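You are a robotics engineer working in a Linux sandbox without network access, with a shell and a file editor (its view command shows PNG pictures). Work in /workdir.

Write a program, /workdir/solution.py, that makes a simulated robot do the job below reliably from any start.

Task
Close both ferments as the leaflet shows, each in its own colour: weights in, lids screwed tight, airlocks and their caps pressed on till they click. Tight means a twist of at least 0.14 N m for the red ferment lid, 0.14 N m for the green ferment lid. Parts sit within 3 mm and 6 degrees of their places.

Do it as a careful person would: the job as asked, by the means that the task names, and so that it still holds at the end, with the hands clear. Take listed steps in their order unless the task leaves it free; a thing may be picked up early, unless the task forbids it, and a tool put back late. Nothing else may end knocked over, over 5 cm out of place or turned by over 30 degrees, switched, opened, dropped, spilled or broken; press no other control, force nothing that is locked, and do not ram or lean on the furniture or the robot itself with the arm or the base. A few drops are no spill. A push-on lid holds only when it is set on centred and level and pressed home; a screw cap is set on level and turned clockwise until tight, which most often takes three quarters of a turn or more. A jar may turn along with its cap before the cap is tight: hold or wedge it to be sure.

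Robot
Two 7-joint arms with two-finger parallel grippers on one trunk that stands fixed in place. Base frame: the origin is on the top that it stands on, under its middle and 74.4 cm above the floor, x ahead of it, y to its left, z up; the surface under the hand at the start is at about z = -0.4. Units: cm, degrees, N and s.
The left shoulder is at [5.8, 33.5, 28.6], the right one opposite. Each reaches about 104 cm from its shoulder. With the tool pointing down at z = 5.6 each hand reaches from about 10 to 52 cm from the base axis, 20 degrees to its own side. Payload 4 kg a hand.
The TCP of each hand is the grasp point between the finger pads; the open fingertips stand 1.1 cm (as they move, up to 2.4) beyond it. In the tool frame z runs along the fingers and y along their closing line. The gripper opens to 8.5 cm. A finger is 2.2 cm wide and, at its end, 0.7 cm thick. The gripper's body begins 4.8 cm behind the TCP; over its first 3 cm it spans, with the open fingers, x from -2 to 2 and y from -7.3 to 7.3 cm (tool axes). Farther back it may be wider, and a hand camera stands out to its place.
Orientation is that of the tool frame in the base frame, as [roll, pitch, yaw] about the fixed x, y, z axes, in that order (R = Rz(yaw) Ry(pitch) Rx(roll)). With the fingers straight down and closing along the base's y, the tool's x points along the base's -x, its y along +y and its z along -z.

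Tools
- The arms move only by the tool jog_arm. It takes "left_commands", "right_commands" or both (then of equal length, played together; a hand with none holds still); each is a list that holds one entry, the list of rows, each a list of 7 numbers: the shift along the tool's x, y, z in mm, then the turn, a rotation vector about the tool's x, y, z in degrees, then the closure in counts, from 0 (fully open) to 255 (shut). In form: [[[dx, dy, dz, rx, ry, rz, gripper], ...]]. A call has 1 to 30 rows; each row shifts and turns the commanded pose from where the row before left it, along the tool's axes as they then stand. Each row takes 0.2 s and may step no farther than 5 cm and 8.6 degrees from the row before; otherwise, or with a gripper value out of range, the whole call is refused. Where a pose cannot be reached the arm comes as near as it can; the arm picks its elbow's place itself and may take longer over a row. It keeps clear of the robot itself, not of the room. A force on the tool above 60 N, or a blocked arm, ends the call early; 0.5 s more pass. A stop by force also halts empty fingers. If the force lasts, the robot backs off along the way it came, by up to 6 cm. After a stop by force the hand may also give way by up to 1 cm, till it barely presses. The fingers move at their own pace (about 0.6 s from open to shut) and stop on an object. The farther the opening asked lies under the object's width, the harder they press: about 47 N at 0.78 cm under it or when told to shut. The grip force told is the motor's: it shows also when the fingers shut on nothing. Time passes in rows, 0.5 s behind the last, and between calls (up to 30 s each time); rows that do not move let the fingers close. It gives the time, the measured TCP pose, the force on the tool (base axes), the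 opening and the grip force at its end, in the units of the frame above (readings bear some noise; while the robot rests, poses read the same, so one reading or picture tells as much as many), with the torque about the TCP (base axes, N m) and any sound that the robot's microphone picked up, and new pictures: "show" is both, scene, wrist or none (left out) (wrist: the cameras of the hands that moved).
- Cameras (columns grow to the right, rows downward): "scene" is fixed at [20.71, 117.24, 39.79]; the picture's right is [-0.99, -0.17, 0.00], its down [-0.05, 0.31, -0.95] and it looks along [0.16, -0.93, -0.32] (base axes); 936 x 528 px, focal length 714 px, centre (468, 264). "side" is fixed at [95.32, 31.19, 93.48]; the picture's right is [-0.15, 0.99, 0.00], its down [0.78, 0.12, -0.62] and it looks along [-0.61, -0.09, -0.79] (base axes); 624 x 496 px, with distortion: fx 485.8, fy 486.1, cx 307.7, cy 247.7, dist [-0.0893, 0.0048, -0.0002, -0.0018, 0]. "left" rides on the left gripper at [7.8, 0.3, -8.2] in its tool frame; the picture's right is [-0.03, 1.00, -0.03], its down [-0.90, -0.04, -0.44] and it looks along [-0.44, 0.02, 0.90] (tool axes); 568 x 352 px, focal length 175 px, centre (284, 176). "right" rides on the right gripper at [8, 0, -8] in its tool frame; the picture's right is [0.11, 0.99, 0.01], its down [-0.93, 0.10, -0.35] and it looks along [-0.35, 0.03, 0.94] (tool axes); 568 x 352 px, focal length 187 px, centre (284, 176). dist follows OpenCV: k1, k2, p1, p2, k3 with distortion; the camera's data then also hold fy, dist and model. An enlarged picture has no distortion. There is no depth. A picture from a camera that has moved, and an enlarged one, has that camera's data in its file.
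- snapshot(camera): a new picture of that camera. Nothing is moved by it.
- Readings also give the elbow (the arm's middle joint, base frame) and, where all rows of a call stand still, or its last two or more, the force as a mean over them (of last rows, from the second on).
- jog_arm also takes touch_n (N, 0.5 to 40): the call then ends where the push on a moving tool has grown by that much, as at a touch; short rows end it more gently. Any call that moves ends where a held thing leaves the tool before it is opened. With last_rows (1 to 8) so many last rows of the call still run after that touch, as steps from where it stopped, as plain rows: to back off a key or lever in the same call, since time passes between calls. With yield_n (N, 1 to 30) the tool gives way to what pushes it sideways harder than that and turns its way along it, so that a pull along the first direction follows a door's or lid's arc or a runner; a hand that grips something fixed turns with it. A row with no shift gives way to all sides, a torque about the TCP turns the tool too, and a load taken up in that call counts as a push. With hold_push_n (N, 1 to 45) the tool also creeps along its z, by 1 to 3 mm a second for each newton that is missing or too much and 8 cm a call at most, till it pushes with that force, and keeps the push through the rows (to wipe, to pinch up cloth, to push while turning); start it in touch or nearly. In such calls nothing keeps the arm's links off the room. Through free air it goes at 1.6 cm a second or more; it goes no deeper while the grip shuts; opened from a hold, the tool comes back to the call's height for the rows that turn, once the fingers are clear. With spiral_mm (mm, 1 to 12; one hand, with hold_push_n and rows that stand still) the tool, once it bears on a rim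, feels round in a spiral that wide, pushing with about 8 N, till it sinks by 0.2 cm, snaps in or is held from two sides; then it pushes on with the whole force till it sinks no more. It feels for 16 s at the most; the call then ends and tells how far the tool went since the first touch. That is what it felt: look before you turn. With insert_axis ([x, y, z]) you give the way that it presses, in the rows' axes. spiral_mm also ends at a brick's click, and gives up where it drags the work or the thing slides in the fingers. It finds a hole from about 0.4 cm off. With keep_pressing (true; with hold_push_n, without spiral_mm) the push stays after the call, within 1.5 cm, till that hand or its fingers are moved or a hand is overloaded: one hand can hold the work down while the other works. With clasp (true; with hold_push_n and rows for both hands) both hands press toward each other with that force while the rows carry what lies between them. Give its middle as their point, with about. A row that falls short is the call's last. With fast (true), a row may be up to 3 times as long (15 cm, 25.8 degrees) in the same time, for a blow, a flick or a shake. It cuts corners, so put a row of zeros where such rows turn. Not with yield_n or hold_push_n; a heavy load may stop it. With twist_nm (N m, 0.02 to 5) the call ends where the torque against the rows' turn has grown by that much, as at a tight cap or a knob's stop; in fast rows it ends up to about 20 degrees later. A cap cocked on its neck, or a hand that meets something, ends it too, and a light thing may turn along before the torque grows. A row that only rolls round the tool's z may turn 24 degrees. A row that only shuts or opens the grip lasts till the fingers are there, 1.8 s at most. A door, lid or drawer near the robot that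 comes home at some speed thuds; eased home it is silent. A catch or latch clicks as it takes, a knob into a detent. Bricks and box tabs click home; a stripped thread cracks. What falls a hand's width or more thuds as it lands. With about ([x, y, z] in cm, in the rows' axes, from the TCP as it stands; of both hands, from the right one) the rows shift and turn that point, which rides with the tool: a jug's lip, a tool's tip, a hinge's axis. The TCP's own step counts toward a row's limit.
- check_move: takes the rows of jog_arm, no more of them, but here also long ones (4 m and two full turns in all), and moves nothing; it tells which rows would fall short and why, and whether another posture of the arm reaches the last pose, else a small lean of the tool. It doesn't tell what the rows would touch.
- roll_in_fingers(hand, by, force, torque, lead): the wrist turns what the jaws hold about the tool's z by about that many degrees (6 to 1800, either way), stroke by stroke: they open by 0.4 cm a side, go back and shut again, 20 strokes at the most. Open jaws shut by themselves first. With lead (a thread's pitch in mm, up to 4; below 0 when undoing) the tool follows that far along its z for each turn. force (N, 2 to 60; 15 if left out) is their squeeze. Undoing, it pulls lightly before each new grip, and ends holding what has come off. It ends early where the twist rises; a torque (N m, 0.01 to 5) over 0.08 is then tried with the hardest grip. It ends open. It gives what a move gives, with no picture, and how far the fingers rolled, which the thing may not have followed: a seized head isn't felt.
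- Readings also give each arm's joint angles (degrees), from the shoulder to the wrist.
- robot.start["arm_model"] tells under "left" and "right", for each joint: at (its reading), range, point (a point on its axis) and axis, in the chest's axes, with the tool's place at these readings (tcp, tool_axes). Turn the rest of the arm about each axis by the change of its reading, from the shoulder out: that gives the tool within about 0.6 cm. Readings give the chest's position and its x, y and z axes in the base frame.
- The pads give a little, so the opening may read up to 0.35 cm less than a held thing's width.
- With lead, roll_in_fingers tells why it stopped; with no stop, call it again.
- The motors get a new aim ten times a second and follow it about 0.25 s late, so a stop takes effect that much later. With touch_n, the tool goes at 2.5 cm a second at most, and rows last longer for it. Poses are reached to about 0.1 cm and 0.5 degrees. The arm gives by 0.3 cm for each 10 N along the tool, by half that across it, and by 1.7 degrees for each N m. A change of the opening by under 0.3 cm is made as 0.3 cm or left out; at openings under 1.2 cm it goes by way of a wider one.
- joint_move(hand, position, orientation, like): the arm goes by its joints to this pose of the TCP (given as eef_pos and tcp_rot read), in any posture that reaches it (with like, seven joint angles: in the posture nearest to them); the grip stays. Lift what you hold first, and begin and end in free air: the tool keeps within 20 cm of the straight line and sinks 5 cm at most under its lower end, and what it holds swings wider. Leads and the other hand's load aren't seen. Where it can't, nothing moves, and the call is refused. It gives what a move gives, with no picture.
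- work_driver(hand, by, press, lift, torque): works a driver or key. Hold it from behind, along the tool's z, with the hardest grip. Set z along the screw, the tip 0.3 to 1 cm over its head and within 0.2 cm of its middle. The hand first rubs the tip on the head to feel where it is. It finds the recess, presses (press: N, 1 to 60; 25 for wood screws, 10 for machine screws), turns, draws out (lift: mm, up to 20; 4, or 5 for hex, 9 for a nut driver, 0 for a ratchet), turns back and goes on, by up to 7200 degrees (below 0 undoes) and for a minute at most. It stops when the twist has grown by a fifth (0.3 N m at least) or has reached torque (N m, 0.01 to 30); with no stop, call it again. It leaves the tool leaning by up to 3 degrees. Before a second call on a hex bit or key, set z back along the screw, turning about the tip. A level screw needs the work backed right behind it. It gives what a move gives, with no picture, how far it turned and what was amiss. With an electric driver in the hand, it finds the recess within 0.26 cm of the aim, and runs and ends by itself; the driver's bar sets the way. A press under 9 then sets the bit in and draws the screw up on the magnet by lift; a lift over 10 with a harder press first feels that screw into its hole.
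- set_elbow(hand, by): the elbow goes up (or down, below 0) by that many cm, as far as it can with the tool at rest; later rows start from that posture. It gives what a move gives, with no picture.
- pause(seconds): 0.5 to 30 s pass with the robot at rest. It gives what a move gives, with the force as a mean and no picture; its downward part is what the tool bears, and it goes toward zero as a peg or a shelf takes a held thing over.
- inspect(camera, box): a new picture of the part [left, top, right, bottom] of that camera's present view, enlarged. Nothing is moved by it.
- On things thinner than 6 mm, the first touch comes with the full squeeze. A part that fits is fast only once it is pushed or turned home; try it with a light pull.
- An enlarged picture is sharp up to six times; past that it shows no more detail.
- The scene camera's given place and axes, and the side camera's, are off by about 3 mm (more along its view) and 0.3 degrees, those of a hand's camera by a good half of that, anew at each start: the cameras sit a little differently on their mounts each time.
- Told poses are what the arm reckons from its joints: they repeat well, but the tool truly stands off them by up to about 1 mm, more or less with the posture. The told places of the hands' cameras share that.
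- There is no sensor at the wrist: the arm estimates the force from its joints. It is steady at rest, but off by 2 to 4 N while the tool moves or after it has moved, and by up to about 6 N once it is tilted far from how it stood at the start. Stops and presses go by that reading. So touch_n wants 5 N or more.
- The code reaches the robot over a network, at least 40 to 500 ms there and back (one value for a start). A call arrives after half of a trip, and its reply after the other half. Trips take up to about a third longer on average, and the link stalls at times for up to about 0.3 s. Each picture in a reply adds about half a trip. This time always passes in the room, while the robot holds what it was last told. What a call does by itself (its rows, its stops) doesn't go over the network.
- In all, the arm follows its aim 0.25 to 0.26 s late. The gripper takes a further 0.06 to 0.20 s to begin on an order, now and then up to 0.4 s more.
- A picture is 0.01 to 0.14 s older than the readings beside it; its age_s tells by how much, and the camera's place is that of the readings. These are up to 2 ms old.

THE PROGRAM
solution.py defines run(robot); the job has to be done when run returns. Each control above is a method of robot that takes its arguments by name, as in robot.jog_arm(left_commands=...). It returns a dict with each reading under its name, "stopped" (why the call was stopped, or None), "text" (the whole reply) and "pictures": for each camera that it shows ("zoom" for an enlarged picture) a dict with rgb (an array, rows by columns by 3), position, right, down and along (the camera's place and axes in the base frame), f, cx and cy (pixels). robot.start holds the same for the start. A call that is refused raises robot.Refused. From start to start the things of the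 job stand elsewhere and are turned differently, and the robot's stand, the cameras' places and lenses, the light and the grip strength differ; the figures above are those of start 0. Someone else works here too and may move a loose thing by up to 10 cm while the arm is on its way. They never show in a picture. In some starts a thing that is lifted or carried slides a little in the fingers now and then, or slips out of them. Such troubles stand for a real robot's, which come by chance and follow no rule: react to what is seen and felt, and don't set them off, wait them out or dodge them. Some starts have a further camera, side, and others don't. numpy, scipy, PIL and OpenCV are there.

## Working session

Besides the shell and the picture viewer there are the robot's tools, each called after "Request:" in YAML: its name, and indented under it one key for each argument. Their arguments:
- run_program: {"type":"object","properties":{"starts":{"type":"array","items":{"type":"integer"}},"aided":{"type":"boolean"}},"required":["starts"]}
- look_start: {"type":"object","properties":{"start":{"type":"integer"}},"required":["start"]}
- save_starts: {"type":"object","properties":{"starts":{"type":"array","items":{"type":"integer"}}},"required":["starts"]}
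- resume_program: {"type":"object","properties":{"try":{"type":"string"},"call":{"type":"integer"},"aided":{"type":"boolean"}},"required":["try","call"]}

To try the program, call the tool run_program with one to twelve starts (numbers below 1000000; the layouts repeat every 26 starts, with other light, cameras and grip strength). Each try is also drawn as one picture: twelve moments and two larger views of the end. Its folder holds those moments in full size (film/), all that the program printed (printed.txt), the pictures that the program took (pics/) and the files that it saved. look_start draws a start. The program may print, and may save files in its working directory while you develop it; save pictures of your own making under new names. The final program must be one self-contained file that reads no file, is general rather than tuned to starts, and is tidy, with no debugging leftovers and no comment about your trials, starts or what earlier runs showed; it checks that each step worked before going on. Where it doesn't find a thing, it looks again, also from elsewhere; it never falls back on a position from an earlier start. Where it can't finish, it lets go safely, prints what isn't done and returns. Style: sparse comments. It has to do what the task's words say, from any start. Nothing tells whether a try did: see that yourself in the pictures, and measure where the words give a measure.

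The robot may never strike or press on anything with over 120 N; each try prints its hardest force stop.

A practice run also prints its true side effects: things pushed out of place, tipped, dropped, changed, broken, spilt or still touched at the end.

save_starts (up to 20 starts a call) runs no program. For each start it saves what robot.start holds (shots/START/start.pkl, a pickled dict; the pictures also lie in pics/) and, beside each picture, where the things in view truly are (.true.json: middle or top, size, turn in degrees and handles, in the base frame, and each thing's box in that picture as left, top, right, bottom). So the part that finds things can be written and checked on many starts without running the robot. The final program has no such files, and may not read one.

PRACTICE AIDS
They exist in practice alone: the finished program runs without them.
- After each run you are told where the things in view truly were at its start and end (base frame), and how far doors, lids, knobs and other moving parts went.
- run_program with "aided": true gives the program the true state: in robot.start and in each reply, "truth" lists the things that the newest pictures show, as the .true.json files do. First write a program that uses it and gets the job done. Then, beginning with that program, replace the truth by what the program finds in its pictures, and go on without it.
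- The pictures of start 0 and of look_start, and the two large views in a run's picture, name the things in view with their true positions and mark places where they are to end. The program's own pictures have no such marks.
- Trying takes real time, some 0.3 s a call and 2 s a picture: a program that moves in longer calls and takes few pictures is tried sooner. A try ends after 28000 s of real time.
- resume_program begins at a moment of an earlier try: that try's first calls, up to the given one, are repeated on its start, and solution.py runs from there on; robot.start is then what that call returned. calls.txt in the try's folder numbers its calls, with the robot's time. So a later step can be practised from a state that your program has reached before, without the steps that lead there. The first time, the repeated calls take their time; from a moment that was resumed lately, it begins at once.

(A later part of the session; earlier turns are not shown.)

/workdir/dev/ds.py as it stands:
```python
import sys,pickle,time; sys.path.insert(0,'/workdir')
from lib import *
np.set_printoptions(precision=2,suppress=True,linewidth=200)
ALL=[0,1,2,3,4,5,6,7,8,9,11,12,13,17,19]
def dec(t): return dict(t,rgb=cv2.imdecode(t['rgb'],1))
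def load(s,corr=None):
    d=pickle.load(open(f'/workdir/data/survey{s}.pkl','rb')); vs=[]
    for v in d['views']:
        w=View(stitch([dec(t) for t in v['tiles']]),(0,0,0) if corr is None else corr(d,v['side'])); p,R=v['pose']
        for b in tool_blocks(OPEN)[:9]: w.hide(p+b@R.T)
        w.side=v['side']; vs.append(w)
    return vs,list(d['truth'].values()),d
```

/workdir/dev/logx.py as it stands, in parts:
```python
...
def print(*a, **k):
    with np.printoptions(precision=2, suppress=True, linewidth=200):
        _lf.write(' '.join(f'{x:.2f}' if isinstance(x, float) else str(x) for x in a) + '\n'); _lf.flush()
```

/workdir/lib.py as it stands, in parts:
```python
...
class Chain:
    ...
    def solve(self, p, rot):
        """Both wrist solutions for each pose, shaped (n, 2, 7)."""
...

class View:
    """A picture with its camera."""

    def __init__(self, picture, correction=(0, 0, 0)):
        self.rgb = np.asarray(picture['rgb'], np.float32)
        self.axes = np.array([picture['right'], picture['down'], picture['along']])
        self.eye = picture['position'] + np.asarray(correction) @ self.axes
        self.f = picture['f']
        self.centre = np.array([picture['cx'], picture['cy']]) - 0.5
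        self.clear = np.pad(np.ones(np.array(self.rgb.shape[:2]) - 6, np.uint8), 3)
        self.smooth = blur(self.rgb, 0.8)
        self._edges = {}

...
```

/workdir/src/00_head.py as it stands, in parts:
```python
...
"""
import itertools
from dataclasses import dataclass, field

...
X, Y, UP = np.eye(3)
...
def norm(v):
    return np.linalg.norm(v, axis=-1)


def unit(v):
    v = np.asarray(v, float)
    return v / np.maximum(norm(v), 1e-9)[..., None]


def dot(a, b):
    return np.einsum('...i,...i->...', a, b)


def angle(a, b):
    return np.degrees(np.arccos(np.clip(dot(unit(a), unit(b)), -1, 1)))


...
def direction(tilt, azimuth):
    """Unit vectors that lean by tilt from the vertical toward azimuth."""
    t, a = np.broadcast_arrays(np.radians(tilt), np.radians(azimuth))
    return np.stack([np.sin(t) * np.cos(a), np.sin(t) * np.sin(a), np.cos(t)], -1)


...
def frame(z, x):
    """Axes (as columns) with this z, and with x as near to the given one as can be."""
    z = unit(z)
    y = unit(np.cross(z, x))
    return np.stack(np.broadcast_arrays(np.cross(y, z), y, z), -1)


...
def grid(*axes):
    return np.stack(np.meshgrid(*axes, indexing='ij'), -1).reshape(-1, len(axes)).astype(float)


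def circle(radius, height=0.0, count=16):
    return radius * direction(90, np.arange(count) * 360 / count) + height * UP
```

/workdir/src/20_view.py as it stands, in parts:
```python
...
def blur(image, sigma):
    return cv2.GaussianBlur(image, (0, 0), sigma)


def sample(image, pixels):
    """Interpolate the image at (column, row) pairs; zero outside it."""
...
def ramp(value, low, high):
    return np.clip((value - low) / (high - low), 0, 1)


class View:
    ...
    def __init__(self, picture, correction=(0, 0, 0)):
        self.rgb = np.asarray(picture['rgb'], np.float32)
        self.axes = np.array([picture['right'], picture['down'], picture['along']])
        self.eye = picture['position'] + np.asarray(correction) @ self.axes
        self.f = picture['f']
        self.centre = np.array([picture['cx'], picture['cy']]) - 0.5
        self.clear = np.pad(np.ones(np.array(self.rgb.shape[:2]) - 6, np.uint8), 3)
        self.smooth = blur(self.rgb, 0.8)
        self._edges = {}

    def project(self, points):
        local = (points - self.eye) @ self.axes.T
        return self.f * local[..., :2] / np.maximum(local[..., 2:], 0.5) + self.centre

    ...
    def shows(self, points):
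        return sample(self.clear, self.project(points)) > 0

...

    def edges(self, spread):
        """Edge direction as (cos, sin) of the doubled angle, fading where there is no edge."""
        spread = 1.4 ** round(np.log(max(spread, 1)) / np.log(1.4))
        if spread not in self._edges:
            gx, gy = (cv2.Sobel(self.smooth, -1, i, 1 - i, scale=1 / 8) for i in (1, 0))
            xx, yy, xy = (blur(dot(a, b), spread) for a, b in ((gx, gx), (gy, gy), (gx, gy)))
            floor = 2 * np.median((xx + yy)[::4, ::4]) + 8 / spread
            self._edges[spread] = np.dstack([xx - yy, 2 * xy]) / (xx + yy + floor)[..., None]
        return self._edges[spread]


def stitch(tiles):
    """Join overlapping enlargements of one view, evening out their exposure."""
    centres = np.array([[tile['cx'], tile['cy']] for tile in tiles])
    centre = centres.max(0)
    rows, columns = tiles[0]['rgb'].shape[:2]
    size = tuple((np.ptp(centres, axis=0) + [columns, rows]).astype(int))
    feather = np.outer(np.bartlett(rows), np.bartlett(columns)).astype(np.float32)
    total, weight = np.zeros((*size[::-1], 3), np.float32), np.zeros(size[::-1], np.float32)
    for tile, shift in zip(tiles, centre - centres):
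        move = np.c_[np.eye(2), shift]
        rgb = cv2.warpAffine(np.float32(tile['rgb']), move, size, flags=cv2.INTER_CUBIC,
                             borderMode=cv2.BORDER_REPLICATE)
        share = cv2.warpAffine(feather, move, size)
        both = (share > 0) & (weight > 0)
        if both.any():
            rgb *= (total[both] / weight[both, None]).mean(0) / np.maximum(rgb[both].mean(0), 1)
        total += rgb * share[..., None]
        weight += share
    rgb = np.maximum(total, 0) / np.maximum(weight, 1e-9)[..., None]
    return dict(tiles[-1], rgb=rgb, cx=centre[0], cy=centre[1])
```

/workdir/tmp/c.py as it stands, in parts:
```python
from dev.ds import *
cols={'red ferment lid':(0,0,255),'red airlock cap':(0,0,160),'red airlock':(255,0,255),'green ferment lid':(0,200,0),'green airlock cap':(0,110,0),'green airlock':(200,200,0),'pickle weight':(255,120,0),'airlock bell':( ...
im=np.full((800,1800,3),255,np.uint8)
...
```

View /workdir/tmp/a.png

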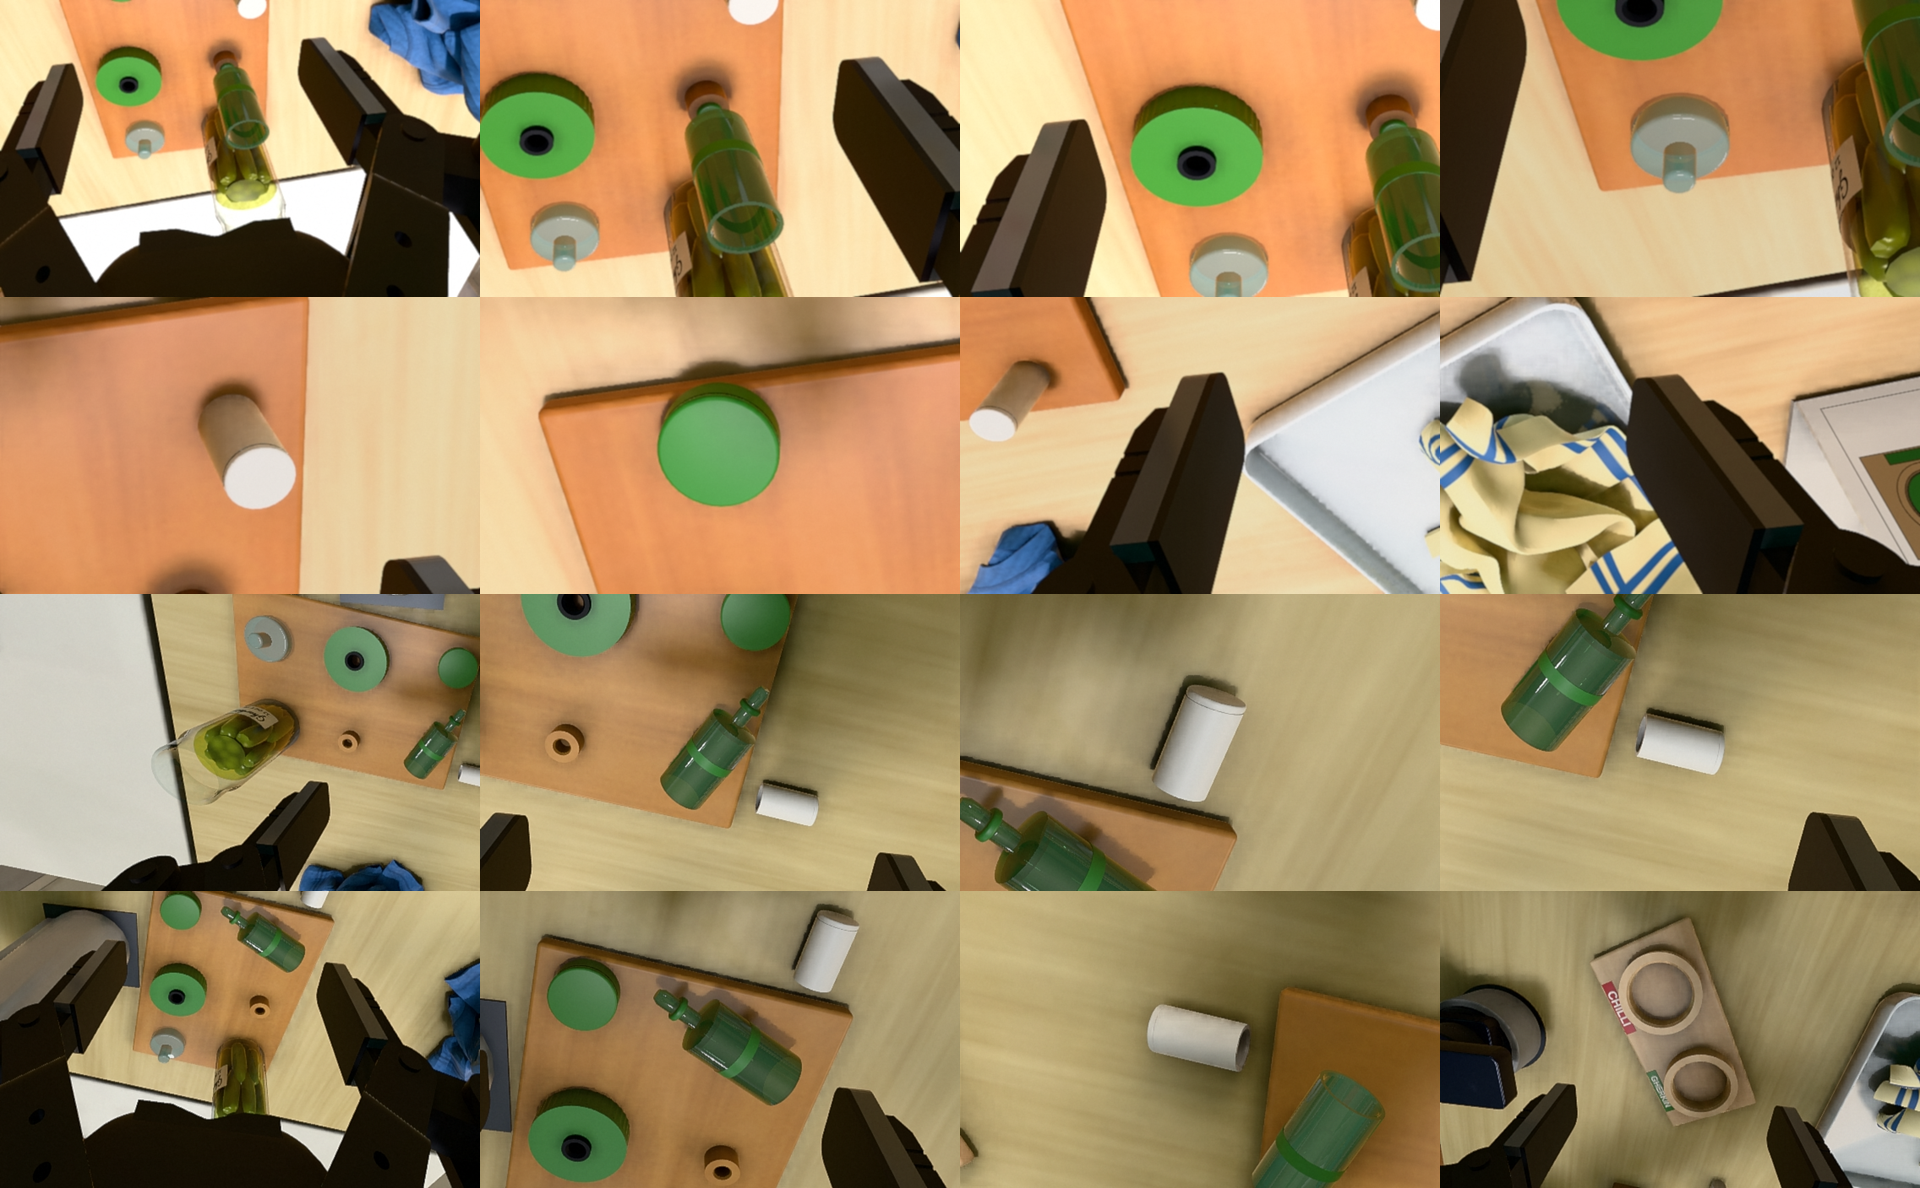

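```bash
cd /workdir && cat >> src/00_head.py <<'E'


@dataclass
class Pose:
    """A place and axes (as columns); both may carry leading batch dimensions."""
    p: np.ndarray
    rot: np.ndarray = field(default_factory=lambda: np.eye(3))

    @property
    def axis(self):
        return self.rot[..., 2]

    def at(self, height):
        return self.p + height * self.axis

    def shifted(self, by):
        return Pose(self.p + by, self.rot)

    def place(self, points):
        return self.p[..., None, :] + points @ self.rot.swapaxes(-1, -2)

    def inverse(self):
        rot = self.rot.swapaxes(-1, -2)
        return Pose(-dot(rot, self.p[..., None, :]), rot)

    def __matmul__(self, other):
        return Pose(self.p + dot(self.rot, other.p[..., None, :]), self.rot @ other.rot)

    def __getitem__(self, index):
        return Pose(self.p[index], self.rot[index])
E
cat > src/15_shapes.py <<'E'
# ---------------------------------------------------------------- the parts' shapes

class Round:
    """A body of revolution.

    body, core (which shows the colour) and opaque are cylinders (radius, low, high);
    rings (radius, height) are the circles that show as edges.
    """

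    def __init__(self, body, rings, core, opaque=None):
        self.body, self.core = np.array(body), core
        self.opaque = np.array(opaque or body) + [-0.1, 0.1, -0.15]
        self.radius, self.height = self.body[:, 0].max(), self.body[:, 2].max()
        circles = [circle(r, h, int(12 + 8 * r)) for r, h in rings]
        self.ring_points = np.vstack(circles)
        self.ring_steps = np.vstack([np.cross(UP, c) * 2 * np.pi / len(c) for c in circles])
        walls = []
        for r, low, high in body:
            heights, step = np.linspace(low, high, int(2 + 1.3 * (high - low)), endpoint=False, retstep=True)
            walls += [(r, side, h + step / 2, step) for h in heights for side in (1, -1)]
        self.walls = np.array(walls)
        self.cloud = np.vstack([circle(r, h, 12) for r, low, high in body
                                for h in np.linspace(low, high, int(2 + (high - low) / 2))])
        r, low, high = core
        self.inside = np.vstack([circle(0.7 * r, low + share * (high - low), 5) for share in (0.1, 0.5, 0.9)])

    def hides(self, points, eye, cylinders=None):
        """Whether the body lies between these points and the eye, all in its own frame."""
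        ray = eye - points + 1e-6
        hidden = False
        for r, low, high in self.opaque if cylinders is None else cylinders:
            a, b = (low - points[..., 2]) / ray[..., 2], (high - points[..., 2]) / ray[..., 2]
            first, last = np.maximum(np.minimum(a, b), 0), np.minimum(np.maximum(a, b), 1)
            t = np.clip(-dot(points[..., :2], ray[..., :2]) / dot(ray[..., :2], ray[..., :2]), first, last)
            hidden = hidden | (last > first) & (norm(points[..., :2] + t[..., None] * ray[..., :2]) < r)
        return hidden

    def outline(self, pose, eye):
        """Points on the edges, the step along the edge at each, and which of them face the eye."""
        facing = Pose(pose.p, frame(pose.axis, eye - pose.p))
        eye = facing.inverse().place(eye[None])
        r, side, h, step = self.walls.T
        cos = np.minimum(r / eye[..., 0], 1)
        wall = np.stack(np.broadcast_arrays(r * cos, side * r * np.sqrt(1 - cos ** 2), h), -1)
        rings = np.broadcast_to(self.ring_points, wall.shape[:-2] + self.ring_points.shape)
        points = np.concatenate([rings, wall], -2)
        steps = np.vstack([self.ring_steps, np.outer(step, UP)])
        return facing.place(points), steps @ facing.rot.swapaxes(-1, -2), ~self.hides(points, eye)

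    def distance(self, points):
        """Signed distance of points in the body's frame."""
        radial, nearest = norm(points[..., :2]), np.inf
        for r, low, high in self.body:
            out, over = radial - r, np.abs(points[..., 2] - (low + high) / 2) - (high - low) / 2
            gap = np.hypot(np.maximum(out, 0), np.maximum(over, 0)) + np.minimum(np.maximum(out, over), 0)
            nearest = np.minimum(nearest, gap)
        return nearest

    def underside(self, axis):
        """How far the lowest point lies below the foot."""
        rise = axis[..., 2, None]
        r, low, high = self.body.T
        return (r * np.sqrt(np.maximum(1 - rise ** 2, 0)) - np.minimum(low * rise, high * rise)).max(-1)


class Slab:
    """A flat block with sockets (x, y, shape) standing on it."""

    def __init__(self, length, width, sockets):
        self.half = np.array([length, width, THICK]) / 2
        self.sockets = [(Pose(np.array([x, y, THICK])), shape) for x, y, shape in sockets]
        corners = np.array([[1, 1, 2], [-1, 1, 2], [-1, -1, 2], [1, -1, 2], [1, 1, 2]]) * (self.half - 0.04)
        sides = [np.linspace(a, b, int(norm(b - a))) for a, b in itertools.pairwise(corners)]
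        self.steps = np.vstack([np.diff(side, axis=0) for side in sides])
        self.points = np.vstack([side[1:] for side in sides]) - self.steps / 2

    def outline(self, pose, eye):
        pieces = [(pose.place(self.points), self.steps @ pose.rot.T, np.ones(len(self.points), bool))]
        pieces += [shape.outline(pose @ place, eye) for place, shape in self.sockets]
        return tuple(np.concatenate(column) for column in zip(*pieces))

    def distance(self, points):
        out = np.abs(points - self.half * UP) - self.half
        nearest = norm(np.maximum(out, 0)) + np.minimum(out.max(-1), 0)
        for place, shape in self.sockets:
            nearest = np.minimum(nearest, shape.distance(points - place.p))
        return nearest


THICK = 1.2
RING = Round([(4.1, 0, 2.1)], [(4.1, 2.1), (3.35, 2.1), (4.1, 0)], (3, 0, 1))
HOLDER = Round([(1.1, 0, 1.2)], [(1.1, 1.2), (0.55, 1.2), (1.1, 0)], (1, 0, 1))
STAND = Slab(22.4, 11, [(-5.6, 0.2, RING), (5.6, 0.2, RING)])
BOARD = Slab(25, 18, [(-0.54, 4.7, HOLDER)])
SHAPES = {
    'jar': Round([(3.0, 0, 9.5), (2.64, 10.0, 11.5)],
                 [(2.64, 11.5), (2.38, 11.5), (2.7, 7.84), (1.67, 7.58), (2.97, 0.1)],
                 core=(2.2, 1, 7.5), opaque=[(2.7, 0.1, 7.6)]),
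    'weight': Round([(2.15, 0, 1.2), (0.69, 1.2, 2.8)],
                    [(2.12, 1.07), (2.09, 0.08), (0.67, 2.68), (0.69, 1.26)], core=(2.1, 0, 1.2)),
    'lid': Round([(3.05, 0, 1.6), (0.9, 1.6, 2.0)],
                 [(3.03, 1.6), (3.05, 0), (2.75, 0), (0.9, 2.0), (0.9, 1.6)], core=(3.05, 0, 1.6)),
    'airlock': Round([(0.45, 0, 2.9), (1.6, 2.9, 8.5)],
                     [(1.6, 8.5), (1.43, 8.5), (1.6, 2.9), (1.63, 4.96), (1.63, 5.56), (0.7, 1.35), (0.3, 0)],
                     core=(1.6, 2.9, 8.5)),
    'bell': Round([(1.05, 0, 3.8)], [(1.03, 3.77), (1.05, 0), (0.9, 0)], core=(0.9, 0.6, 3.8)),
    'cap': Round([(1.91, 0, 1.3)], [(1.88, 1.27), (1.91, 0), (1.65, 0)], core=(1.9, 0, 1.3)),
}
E
python3 - <<'E'
s=open('/workdir/src/20_view.py').read()
a=s.index("    def edges(self"); b=s.index("def stitch")
s=s[:a]+'''    def trace(self, shape, pose):
        """The shape's outline: its points, their pixels, normals and visible lengths in cm."""
        points, steps, facing = shape.outline(pose, self.eye)
        pixels = self.project(points)
        along = (self.project(points + 0.01 * steps) - pixels) * 100
        return points, pixels, unit(along[..., ::-1] * [1, -1]), facing * norm(along) / self.scale(points)

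    @functools.cached_property
    def tensor(self):
        smooth = blur(self.rgb, 0.8)
        gx, gy = (cv2.Sobel(smooth, -1, i, 1 - i, scale=1 / 8) for i in (1, 0))
        xx, yy = dot(gx, gx), dot(gy, gy)
        return np.dstack([xx - yy, 2 * dot(gx, gy), xx + yy])

    @functools.cached_property
    def grain(self):
        return float(np.median(self.tensor[::4, ::4, 2]))

    def edges(self, spread):
        """Edge direction as (cos, sin) of the doubled angle, fading where there is no edge, and the mask."""
        spread = 1.4 ** round(np.log(max(spread, 0.7)) / np.log(1.4))
        if spread not in self._maps:
            tensor = blur(self.tensor, spread)
            tensor /= tensor[..., 2:] + 2 * self.grain + 8 / spread
            tensor[..., 2] = 1
            self._maps[spread] = tensor * self.clear[..., None]
        return self._maps[spread]

    def tint(self, colour):
        """How much each pixel looks red, green or pale, against the hues of wood."""
        if colour not in self._maps:
            r, g, b = cv2.split(np.log(blur(self.rgb, 1.5) + 10))
            blue = b - (r + g) / 2
            hue = r - g + 0.35 * blue - 0.05
            if colour == 'red':
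                likeness = ramp(hue, 0.1, 0.35)
            elif colour == 'green':
                likeness = ramp(-hue, 0.17, 0.35) * ramp(-blue, 0, 0.12)
            else:
                wood = np.median(blue[::4, ::4][hue[::4, ::4] > -0.1])
                likeness = ramp(blue, min(wood + 0.03, -0.2), -0.05) * ramp(np.abs(hue + 0.1), 0.3, 0.2)
            self._maps[colour] = np.float32(likeness)
        return self._maps[colour]


'''+s[b:]
s=s.replace("        self.smooth = blur(self.rgb, 0.8)\n        self._edges = {}\n","        self._maps = {}\n")
open('/workdir/src/20_view.py','w').write(s)
s=open('/workdir/src/00_head.py').read().replace("import itertools\n","import functools\nimport itertools\n")
open('/workdir/src/00_head.py','w').write(s)
E
cat > src/25_fit.py <<'E'
# ---------------------------------------------------------------- fitting outlines

FREE = (1, 1, 1, 20, 20, 20)


@dataclass
class Fit:
    pose: Pose
    match: float
    length: float

    @property
    def evidence(self):
        return (self.match - 0.3) * self.length


def doubled(normals):
    return np.stack([normals[..., 0] ** 2 - normals[..., 1] ** 2, 2 * normals[..., 0] * normals[..., 1]], -1)


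def nearest_edges(view, pixels, normals, spread):
    """For each outline pixel, how far along its normal an edge lies, and how sure that is."""
    step = max(0.6, spread / 5)
    offsets = step * np.arange(-int(3 * spread / step) - 1, int(3 * spread / step) + 2)
    line = pixels[:, None] + offsets[:, None] * normals[:, None]
    aside = normals[:, None, ::-1] * [1, -1]
    tensor = sum(sample(view.tensor, line + k * aside) for k in (-1.5, 0, 1.5)) / 3
    across = dot(tensor[..., :2], doubled(normals)[:, None])
    strength = np.sqrt(np.maximum(2.5 * across - 1.5 * tensor[..., 2], 0))
    before, here, after = strength[:, :-2], strength[:, 1:-1], strength[:, 2:]
    peak = (here > before) & (here >= after)
    offsets = offsets[1:-1] + peak * 0.5 * step * (before - after) / np.minimum(before - 2 * here + after, -1e-6)
    near = peak * np.exp(-0.5 * (offsets / spread) ** 2)
    sure = (near * here ** 2 / (here ** 2 + 1.5 * view.grain + 4)).max(1)
    share = (near * here) ** 2
    return (share * offsets).sum(1) / (share.sum(1) + 1e-9), sure


def refine(shape, pose, views, loose=FREE, pivot=None, start=0.25):
    """Move the pose till its outline lies on the edges in all views.

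    loose tells how far it is expected to shift along and turn about the pivot's axes.
    Each picture may slide a little as well, since no camera's aim is known exactly.
    """
    pivot = pivot or pose
    stiffness = np.concatenate([1 / np.square(loose)] + [[(400 / view.f) ** 2] * 2 for view in views])
    state, moved = np.zeros(len(stiffness)), pose
    for spread in [*np.geomspace(start, 0.04, 9), 0.04, 0.04]:
        normal, gradient, found, length = np.diag(stiffness), -stiffness * state, 0, 0
        for i, view in enumerate(views):
            points, pixels, normals, lengths = view.trace(shape, moved)
            lengths = lengths * view.shows(points)
            if lengths.sum() < 1:
                continue
            points, pixels, normals, lengths = (item[lengths > 0] for item in (points, pixels, normals, lengths))
            scale, slide = np.median(view.scale(points)), slice(6 + 2 * i, 8 + 2 * i)
            offsets, sure = nearest_edges(view, pixels + state[slide], normals, max(spread * scale, 1.0))
            pull = dot(view.project(points + 0.01 * np.eye(3)[:, None]) - pixels, normals).T * 100
            rows = np.zeros((len(points), len(state)))
            rows[:, :3] = pull @ pivot.rot
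            rows[:, 3:6] = np.radians(np.cross(points - pivot.p, pull) @ pivot.rot)
            rows[:, slide] = normals
            weighted = rows.T * lengths * sure / (0.5 + (0.03 * scale) ** 2)
            normal, gradient = normal + weighted @ rows, gradient + weighted @ offsets
            found, length = found + lengths @ sure, length + lengths.sum()
        state = state + np.linalg.solve(normal, gradient)
        change = Pose(state[:3], Rotation.from_rotvec(state[3:6], degrees=True).as_matrix())
        moved = pivot @ change @ pivot.inverse() @ pose
    return Fit(moved, found / (length + 0.5), length)


def rank(shape, poses, shifts, views, spread, colour=None):
    """Score every pose at every shift by edge directions and colour, shaped (poses, shifts)."""
    found, length, tinted, seen = 0, 0, 0, 0
    middle = poses.at(shape.height / 2).mean(0)
    for view in views:
        _, pixels, normals, lengths = view.trace(shape, poses)
        slides = np.float32(view.project(middle + shifts) - view.project(middle))[:, None]
        edges = sample(view.edges(spread * view.scale(middle)), np.float32(pixels)[:, None] + slides)
        wanted = np.float32(np.dstack([doubled(normals) * lengths[..., None], 0 * lengths]))
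        found = found + edges.reshape(*edges.shape[:2], -1) @ wanted.reshape(len(wanted), -1, 1)
        length = length + edges[..., 2] @ np.float32(lengths)[..., None]
        if colour:
            inside = np.float32(view.project(poses.place(shape.inside)))[:, None] + slides
            clear = sample(view.clear, inside)
            tinted, seen = tinted + (sample(view.tint(colour), inside) * clear).sum(-1), seen + clear.sum(-1)
    return (found / (0.5 * length + 0.5 * length.max() + 1))[..., 0] + 0.5 * tinted / (seen + 1)


def peaks(score, size, count):
    """Indices of the highest local maxima."""
    tops = np.argwhere((score == ndimage.maximum_filter(score, size)) & (score > 0))
    return [tuple(top) for top in tops[np.argsort(-score[tuple(tops.T)])[:count]]]


def blobs(shape, colour, views, area, table, count):
    """Places within the area (x and y ranges) where all views show a patch of this colour."""
    radius = min(shape.core[0], 2.4)
    heights = np.arange(min(shape.radius, shape.height / 2), np.mean(shape.core[1:]) + THICK + 1.1)
    axes = [np.arange(*area[0], 0.4), np.arange(*area[1], 0.4), table + heights]
    cells = grid(*axes).reshape(*map(len, axes), 3)
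    total, seen = 0, 0
    for view in views:
        pixels = view.project(cells)
        clear = sample(view.clear, pixels)
        total, seen = total + clear * np.log(sample(view.tint(colour), pixels) + 0.15), seen + clear
    agreed = (np.exp(total / np.maximum(seen, 1)) - 0.15) * (seen >= min(2, len(views)))
    inner, outer = (ndimage.gaussian_filter(agreed, (k * radius, k * radius, 0)) for k in (1.3, 3.0))
    score = inner - outer
    return [cells[top] for top in peaks(score, (7, 7, 9), count) if score[top] > 0.03]


AXES = np.vstack([direction(tilt, np.linspace(0, 360, 1 + int(29 * np.sin(np.radians(tilt))), endpoint=False))
                  for tilt in (0, 16, 32, 48, 62, 76, 90, 104, 122, 150, 180)])


def settle(shape, colour, views, spot, table):
    """The best fit of a part that rests in any attitude near this spot."""
    views = [view for view in views if view.shows(spot)]
    axes = np.tile(AXES, (2, 1))
    feet = spot - np.mean(shape.core[1:]) * axes
    feet[:, 2] = table + shape.underside(axes) + np.repeat([0, THICK], len(AXES))
    poses = Pose(feet, frame(axes, [0.3, 0.4, 0.5]))
    steps = np.linspace(-1.2, 1.2, 9)
    shifts = grid(steps, steps, [0])
    score = rank(shape, poses, shifts, views, 0.13, colour)
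    best, fits = score.max(1) + 0.04 * (axes[:, 2] > 0.99), []
    for _ in range(4):
        i = best.argmax()
        pose = poses[i].shifted(shifts[score[i].argmax()])
        fits.append(refine(shape, pose, views, (1, 1, 0.4, 12, 12, 12), Pose(pose.at(shape.height / 2))))
        best[(angle(axes, axes[i]) < 25) & (np.abs(feet[:, 2] - feet[i, 2]) < 1)] = -np.inf
    return max(fits, key=lambda fit: fit.evidence)


def tint_of(shape, pose, colour, views):
    points = pose.place(shape.inside)
    values = [sample(view.tint(colour), view.project(points))[view.shows(points)] for view in views]
    return np.concatenate([[0], *values]).mean()
E
cat >> dev/ds.py <<'E'
KN={'chilli jar':('jar','red'),'gherkin jar':('jar','green'),'pickle weight':('weight','pale'),'airlock bell':('bell','pale')}
for c in('red','green'): KN.update({f'{c} ferment lid':('lid',c),f'{c} airlock':('airlock',c),f'{c} airlock cap':('cap',c)})
def crop(v,shape,pose,size=200,span=None,draw=True):
    P,px,n,l=v.trace(shape,pose); lo,hi=px.min(0),px.max(0); c=(lo+hi)/2; h=span or (hi-lo).max()*.65; k=size/2/h
    im=cv2.warpAffine(np.clip(v.rgb,0,255).astype(np.uint8)[...,::-1].copy(),np.c_[np.eye(2)*k,size/2-k*c],(size,size),flags=cv2.INTER_CUBIC)
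    if draw:
        for q in px[(l>0)&v.shows(P)]: cv2.circle(im,tuple(int(round(x*16)) for x in (q-c)*k+size/2),14,(255,0,0),-1,cv2.LINE_AA,4)
    return im
def sheet(ims,cols,f='tmp/a.png'):
    ims=list(ims)
    while len(ims)%cols: ims.append(ims[0]*0)
    cv2.imwrite(f,np.vstack([np.hstack(ims[i:i+cols]) for i in range(0,len(ims),cols)]))
def label(im,t): cv2.putText(im,t,(2,12),0,.42,(0,0,0),3); cv2.putText(im,t,(2,12),0,.42,(255,255,255),1); return im
E
cat > tmp/t1.py <<'E'
from dev.ds import *
for s in map(int,sys.argv[1:]):
    vs,T,d=load(s); table=[t for t in T if t['name']=='ferment stand'][0]['foot_top_z'][0]; t0=time.time()
    print('start',s)
    for n,(k,c) in KN.items():
        sh=SHAPES[k]; tt=[t for t in T if t['name']==n]; out=[]
        for sp in blobs(sh,c,vs,((5,62),(-70,72)),table,8 if c=='pale' else 5):
            f=settle(sh,c,vs,sp,table); m=f.pose.at(sh.height/2); t=min(tt,key=lambda t:norm(m-t['centre'])); e=norm(m-t['centre'])
            ti=tint_of(sh,f.pose,c,vs)
            out.append(f"[*{f.match:.2f}/{ti:.1f} e{e:.2f} t{angle(f.pose.axis,UP):.0f}/{t['tilt']}]" if e<1.5 else f'{f.match:.2f}/{ti:.1f}')
        print('  ',k,c,*out)
    print(time.time()-t0)
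E
./py tmp/t1.py 11 17
```

```text
start 11Traceback (most recent call last):
  File "/workdir/tmp/t1.py", line 8, in <module>
    f=settle(sh,c,vs,sp,table); m=f.pose.at(sh.height/2); t=min(tt,key=lambda t:norm(m-t['centre'])); e=norm(m-t['centre'])
  File "/workdir/lib.py", line 565, in settle
    views = [view for view in views if view.shows(spot)]
                                       ~~~~~~~~~~^^^^^^
  File "/workdir/lib.py", line 373, in shows
    return sample(self.clear, self.project(points)) > 0
           ~~~~~~^^^^^^^^^^^^^^^^^^^^^^^^^^^^^^^^^^
  File "/workdir/lib.py", line 345, in sample
    return values.reshape(-1, *image.shape[2:])[:len(flat)].reshape(*pixels.shape[:-1], *image.shape[2:])
           ~~~~~~~~~~~~~~~~~~~~~~~~~~~~~~~~~~~~~~~~~~~~~~~~~~~~~~~~^^^^^^^^^^^^^^^^^^^^^^^^^^^^^^^^^^^^^^
TypeError: reshape() takes exactly 1 argument (0 given)
```

```bash
cd /workdir && sed -i 's/.reshape(\*pixels.shape\[:-1\], \*image.shape\[2:\])/.reshape(pixels.shape[:-1] + image.shape[2:])/' src/20_view.py && ./py tmp/t1.py 11 17
```

```text
start 11
   jar red 0.17/0.4 0.25/0.4 [*0.55/0.6 e0.19 t58/57] 0.33/1.0 0.21/0.7
   jar green 0.18/0.4 [*0.56/1.0 e0.16 t0/0] 0.13/0.4 0.21/0.5 0.20/0.7
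   weight pale [*0.79/1.0 e0.26 t37/36] 0.37/1.0 0.34/1.0 0.42/0.7 0.47/0.7 0.41/0.6 0.35/0.6 0.48/0.6
   bell pale [*0.87/0.7 e0.22 t0/0] 0.45/0.8 0.51/0.7 0.48/0.9 0.41/0.9 0.39/0.9 0.30/0.6 0.49/0.5
   lid red 0.30/1.0 0.22/0.5 0.42/1.0 [*0.83/1.0 e0.20 t0/0] 0.42/0.7
   airlock red 0.28/0.8 [*0.67/0.9 e0.12 t90/90] [*0.67/0.9 e0.12 t90/90] 0.26/0.9 0.27/0.7
   cap red [*0.88/1.0 e0.24 t2/0] 0.43/1.0 0.34/0.8 0.32/0.9 0.34/0.8
   lid green 0.23/0.5 0.39/0.9 0.30/0.9 0.45/0.7 [*0.91/1.0 e0.22 t0/0]
   airlock green 0.24/0.8 0.28/0.6 [*0.60/1.0 e0.10 t90/90] [*0.66/1.0 e0.19 t90/90] 0.27/1.0
   cap green [*0.88/1.0 e0.19 t1/0] 0.42/0.9 0.46/0.8 0.35/0.9 0.35/1.0
23.106414318084717
start 17
   jar red 0.15/0.5 [*0.52/0.9 e0.43 t90/90] 0.16/0.4 0.19/0.8 0.22/0.2
   jar green 0.21/0.3 0.29/0.6 [*0.53/0.9 e0.39 t0/0] 0.30/0.8 0.27/0.2
   weight pale [*0.78/0.9 e0.32 t1/0] [*0.82/0.9 e0.21 t1/0] 0.33/0.9 0.27/0.8 0.35/1.0 0.28/0.9 0.36/0.8 0.43/0.8
   bell pale [*0.75/0.8 e0.45 t179/0] [*0.80/0.9 e0.14 t89/89] [*0.80/0.9 e0.14 t89/89] 0.42/0.8 0.39/0.8 0.57/0.8 0.29/0.9 0.32/1.0
   lid red 0.25/0.7 0.36/0.8 0.39/0.9 [*0.58/0.9 e0.37 t15/19] [*0.57/0.9 e0.37 t14/19]
   airlock red 0.27/0.7 0.25/0.5 0.32/0.5 [*0.57/0.9 e0.35 t91/90] [*0.57/0.9 e0.35 t91/90]
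   cap red [*0.81/1.0 e0.45 t31/31] 0.35/0.9 0.45/0.9 0.37/0.9 0.32/0.8
   lid green 0.32/0.5 0.39/0.9 [*0.91/1.0 e0.32 t1/0] 0.40/0.7 0.33/0.4
   airlock green 0.37/0.8 [*0.58/1.0 e0.28 t91/90] 0.35/0.6 0.22/0.5 0.32/0.9
   cap green [*0.93/1.0 e0.23 t1/0] 0.51/0.9 0.37/0.7 0.36/0.9 0.39/0.5
24.237512350082397
```

```bash
cd /workdir && python3 - <<'E'
s=open('src/15_shapes.py').read()
a=s.index("class Slab"); b=s.index("    def distance(self, points):\n        out = np.abs")
s=s[:a]+'''class Wire:
    """Straight edges, each given by its two ends."""

    def __init__(self, lines, spacing=1.0):
        lines = [np.linspace(a, b, 2 + int(norm(np.subtract(b, a)) / spacing)) for a, b in lines]
        self.steps = np.vstack([np.diff(line, axis=0) for line in lines])
        self.points = np.vstack([line[1:] for line in lines]) - self.steps / 2

    def outline(self, pose, eye):
        return pose.place(self.points), self.steps @ pose.rot.T, np.ones(len(self.points), bool)


class Slab(Wire):
    """A flat block with sockets (x, y, shape) standing on it."""

    def __init__(self, length, width, sockets):
        self.half = np.array([length, width, THICK]) / 2
        self.sockets = [(Pose(np.array([x, y, THICK])), shape) for x, y, shape in sockets]
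        corners = np.array([[1, 1, 2], [-1, 1, 2], [-1, -1, 2], [1, -1, 2], [1, 1, 2]])
        super().__init__(itertools.pairwise(corners * (self.half - 0.04)))

    def outline(self, pose, eye):
        pieces = [super().outline(pose, eye)] + [shape.outline(pose @ place, eye) for place, shape in self.sockets]
        return tuple(np.concatenate(column) for column in zip(*pieces))

'''+s[b:]
open('src/15_shapes.py','w').write(s)
s=open('src/20_view.py').read()
s=s.replace('''correction=(0, 0, 0)):''','''correction=ORIGIN):''').replace('''        self.axes = np.array([picture['right'], picture['down'], picture['along']])
        self.eye = picture['position'] + np.asarray(correction) @ self.axes
''','''        self.camera = camera_of(picture) @ correction
        self.eye, self.axes = self.camera.p, self.camera.rot.T
''').replace('''class View:''','''def camera_of(picture):
    axes = np.transpose([picture['right'], picture['down'], picture['along']])
    return Pose(np.array(picture['position']), Rotation.from_matrix(axes).as_matrix())


class View:''')
open('src/20_view.py','w').write(s)
open('src/00_head.py','a').write('\n\nORIGIN = Pose(np.zeros(3))\n')
E
cat > tmp/t2.py <<'E'
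from dev.ds import *
import lib
from scipy.optimize import least_squares
def model(q):
    yi,xf,zt,zc,yo=q; L=[]
    for s in(1,-1):
        L+=[((-xf,s*yi,-2.0),(-xf,s*yi,.3)),((-.5,s*yi,zt),(.5,s*yi,zt)),((.97,s*(yi+.15),zc),(.97,s*(yi+.55),zc)),((1.1,s*yo,-.3),(1.1,s*yo,.5))]
    return L
D=[]
for s in ALL:
    d=pickle.load(open(f'data/survey{s}.pkl','rb'))
    for p in d['pads']: D.append((s,Pose(*p['pose']),[View(dec(t)) for t in p['tiles']],p['w']))
q=np.array([4.26,1.1,1.08,.95,5.0]); S=np.zeros((len(D),6))
def pose(i,x):
    c=D[i][2][0].camera; return c@Pose(x[:3],Rotation.from_rotvec(x[3:],degrees=True).as_matrix())@c.inverse()@D[i][1]
for i,(s,T,vs,w) in enumerate(D):
    f=refine(Wire(model(q),.1),T,vs,(.2,.2,.2,.01,.01,.01),vs[0].camera); S[i,:3]=(f.pose.p-T.p)@vs[0].camera.rot
for sp in(4,2,1.5):
    M=[]
    for i,(s,T,vs,w) in enumerate(D):
        for v in vs:
            P,px,n,l=v.trace(Wire(model(q),.1001),pose(i,S[i])); o,su=nearest_edges(v,px,n,sp); M.append((i,v,px+n*o[:,None],n,su*v.shows(P)))
    def res(x):
        W=Wire(model(x[:5]),.1001); Z=x[5:].reshape(-1,6); Ps=[pose(i,Z[i]).place(W.points) for i in range(len(D))]
        return np.concatenate([dot(v.project(Ps[i])-t,n)*w*.7 for i,v,t,n,w in M]+[(Z/[.1,.1,.1,.1,.1,.1]).ravel()])
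    r=least_squares(res,np.r_[q,S.ravel()],loss='soft_l1',max_nfev=6); q=r.x[:5]; S=r.x[5:].reshape(-1,6)
    with np.printoptions(precision=3): print(q,np.std(r.fun),S.mean(0),S.std(0))
print({w for *_,w in D})
for i,d in enumerate(D):
    if d[0] in(17,9,6): print(d[0],-S[i])
ims=[]
for i in(0,3,8,13,20,25):
    for k,v in enumerate(D[i][2]): ims.append(crop(v,Wire(model(q)[4-4*k:8-4*k],.1),pose(i,S[i]),300))
sheet(ims,6)
E
./py tmp/t2.py
```

```text
[4.268 1.076 1.089 0.962 4.947] 0.3073564569738037 [ 0.022 -0.065  0.017  0.     0.002  0.009] [0.121 0.1   0.174 0.002 0.01  0.026]
[4.307 1.107 1.226 1.078 4.979] 0.23246665832043992 [ 0.025 -0.002 -0.011 -0.003  0.     0.04 ] [0.119 0.099 0.176 0.012 0.036 0.12 ]
[4.307 1.108 1.224 1.075 4.979] 0.23215793966398512 [ 0.025 -0.004 -0.01  -0.004 -0.     0.042] [0.119 0.099 0.176 0.012 0.036 0.126]
{8.52, 8.51, 8.53}
6 [-0.15 -0.03 -0.27 -0.01 -0.01 -0.01]
6 [ 0.12  0.2   0.04 -0.01  0.03 -0.06]
9 [ 0.06  0.18  0.05  0.01 -0.01 -0.3 ]
9 [ 0.17  0.06  0.12  0.01  0.01 -0.01]
17 [-0.17 -0.1  -0.3   0.01 -0.05 -0.18]
17 [ 0.06  0.02 -0.14 -0.    0.08  0.25]
```

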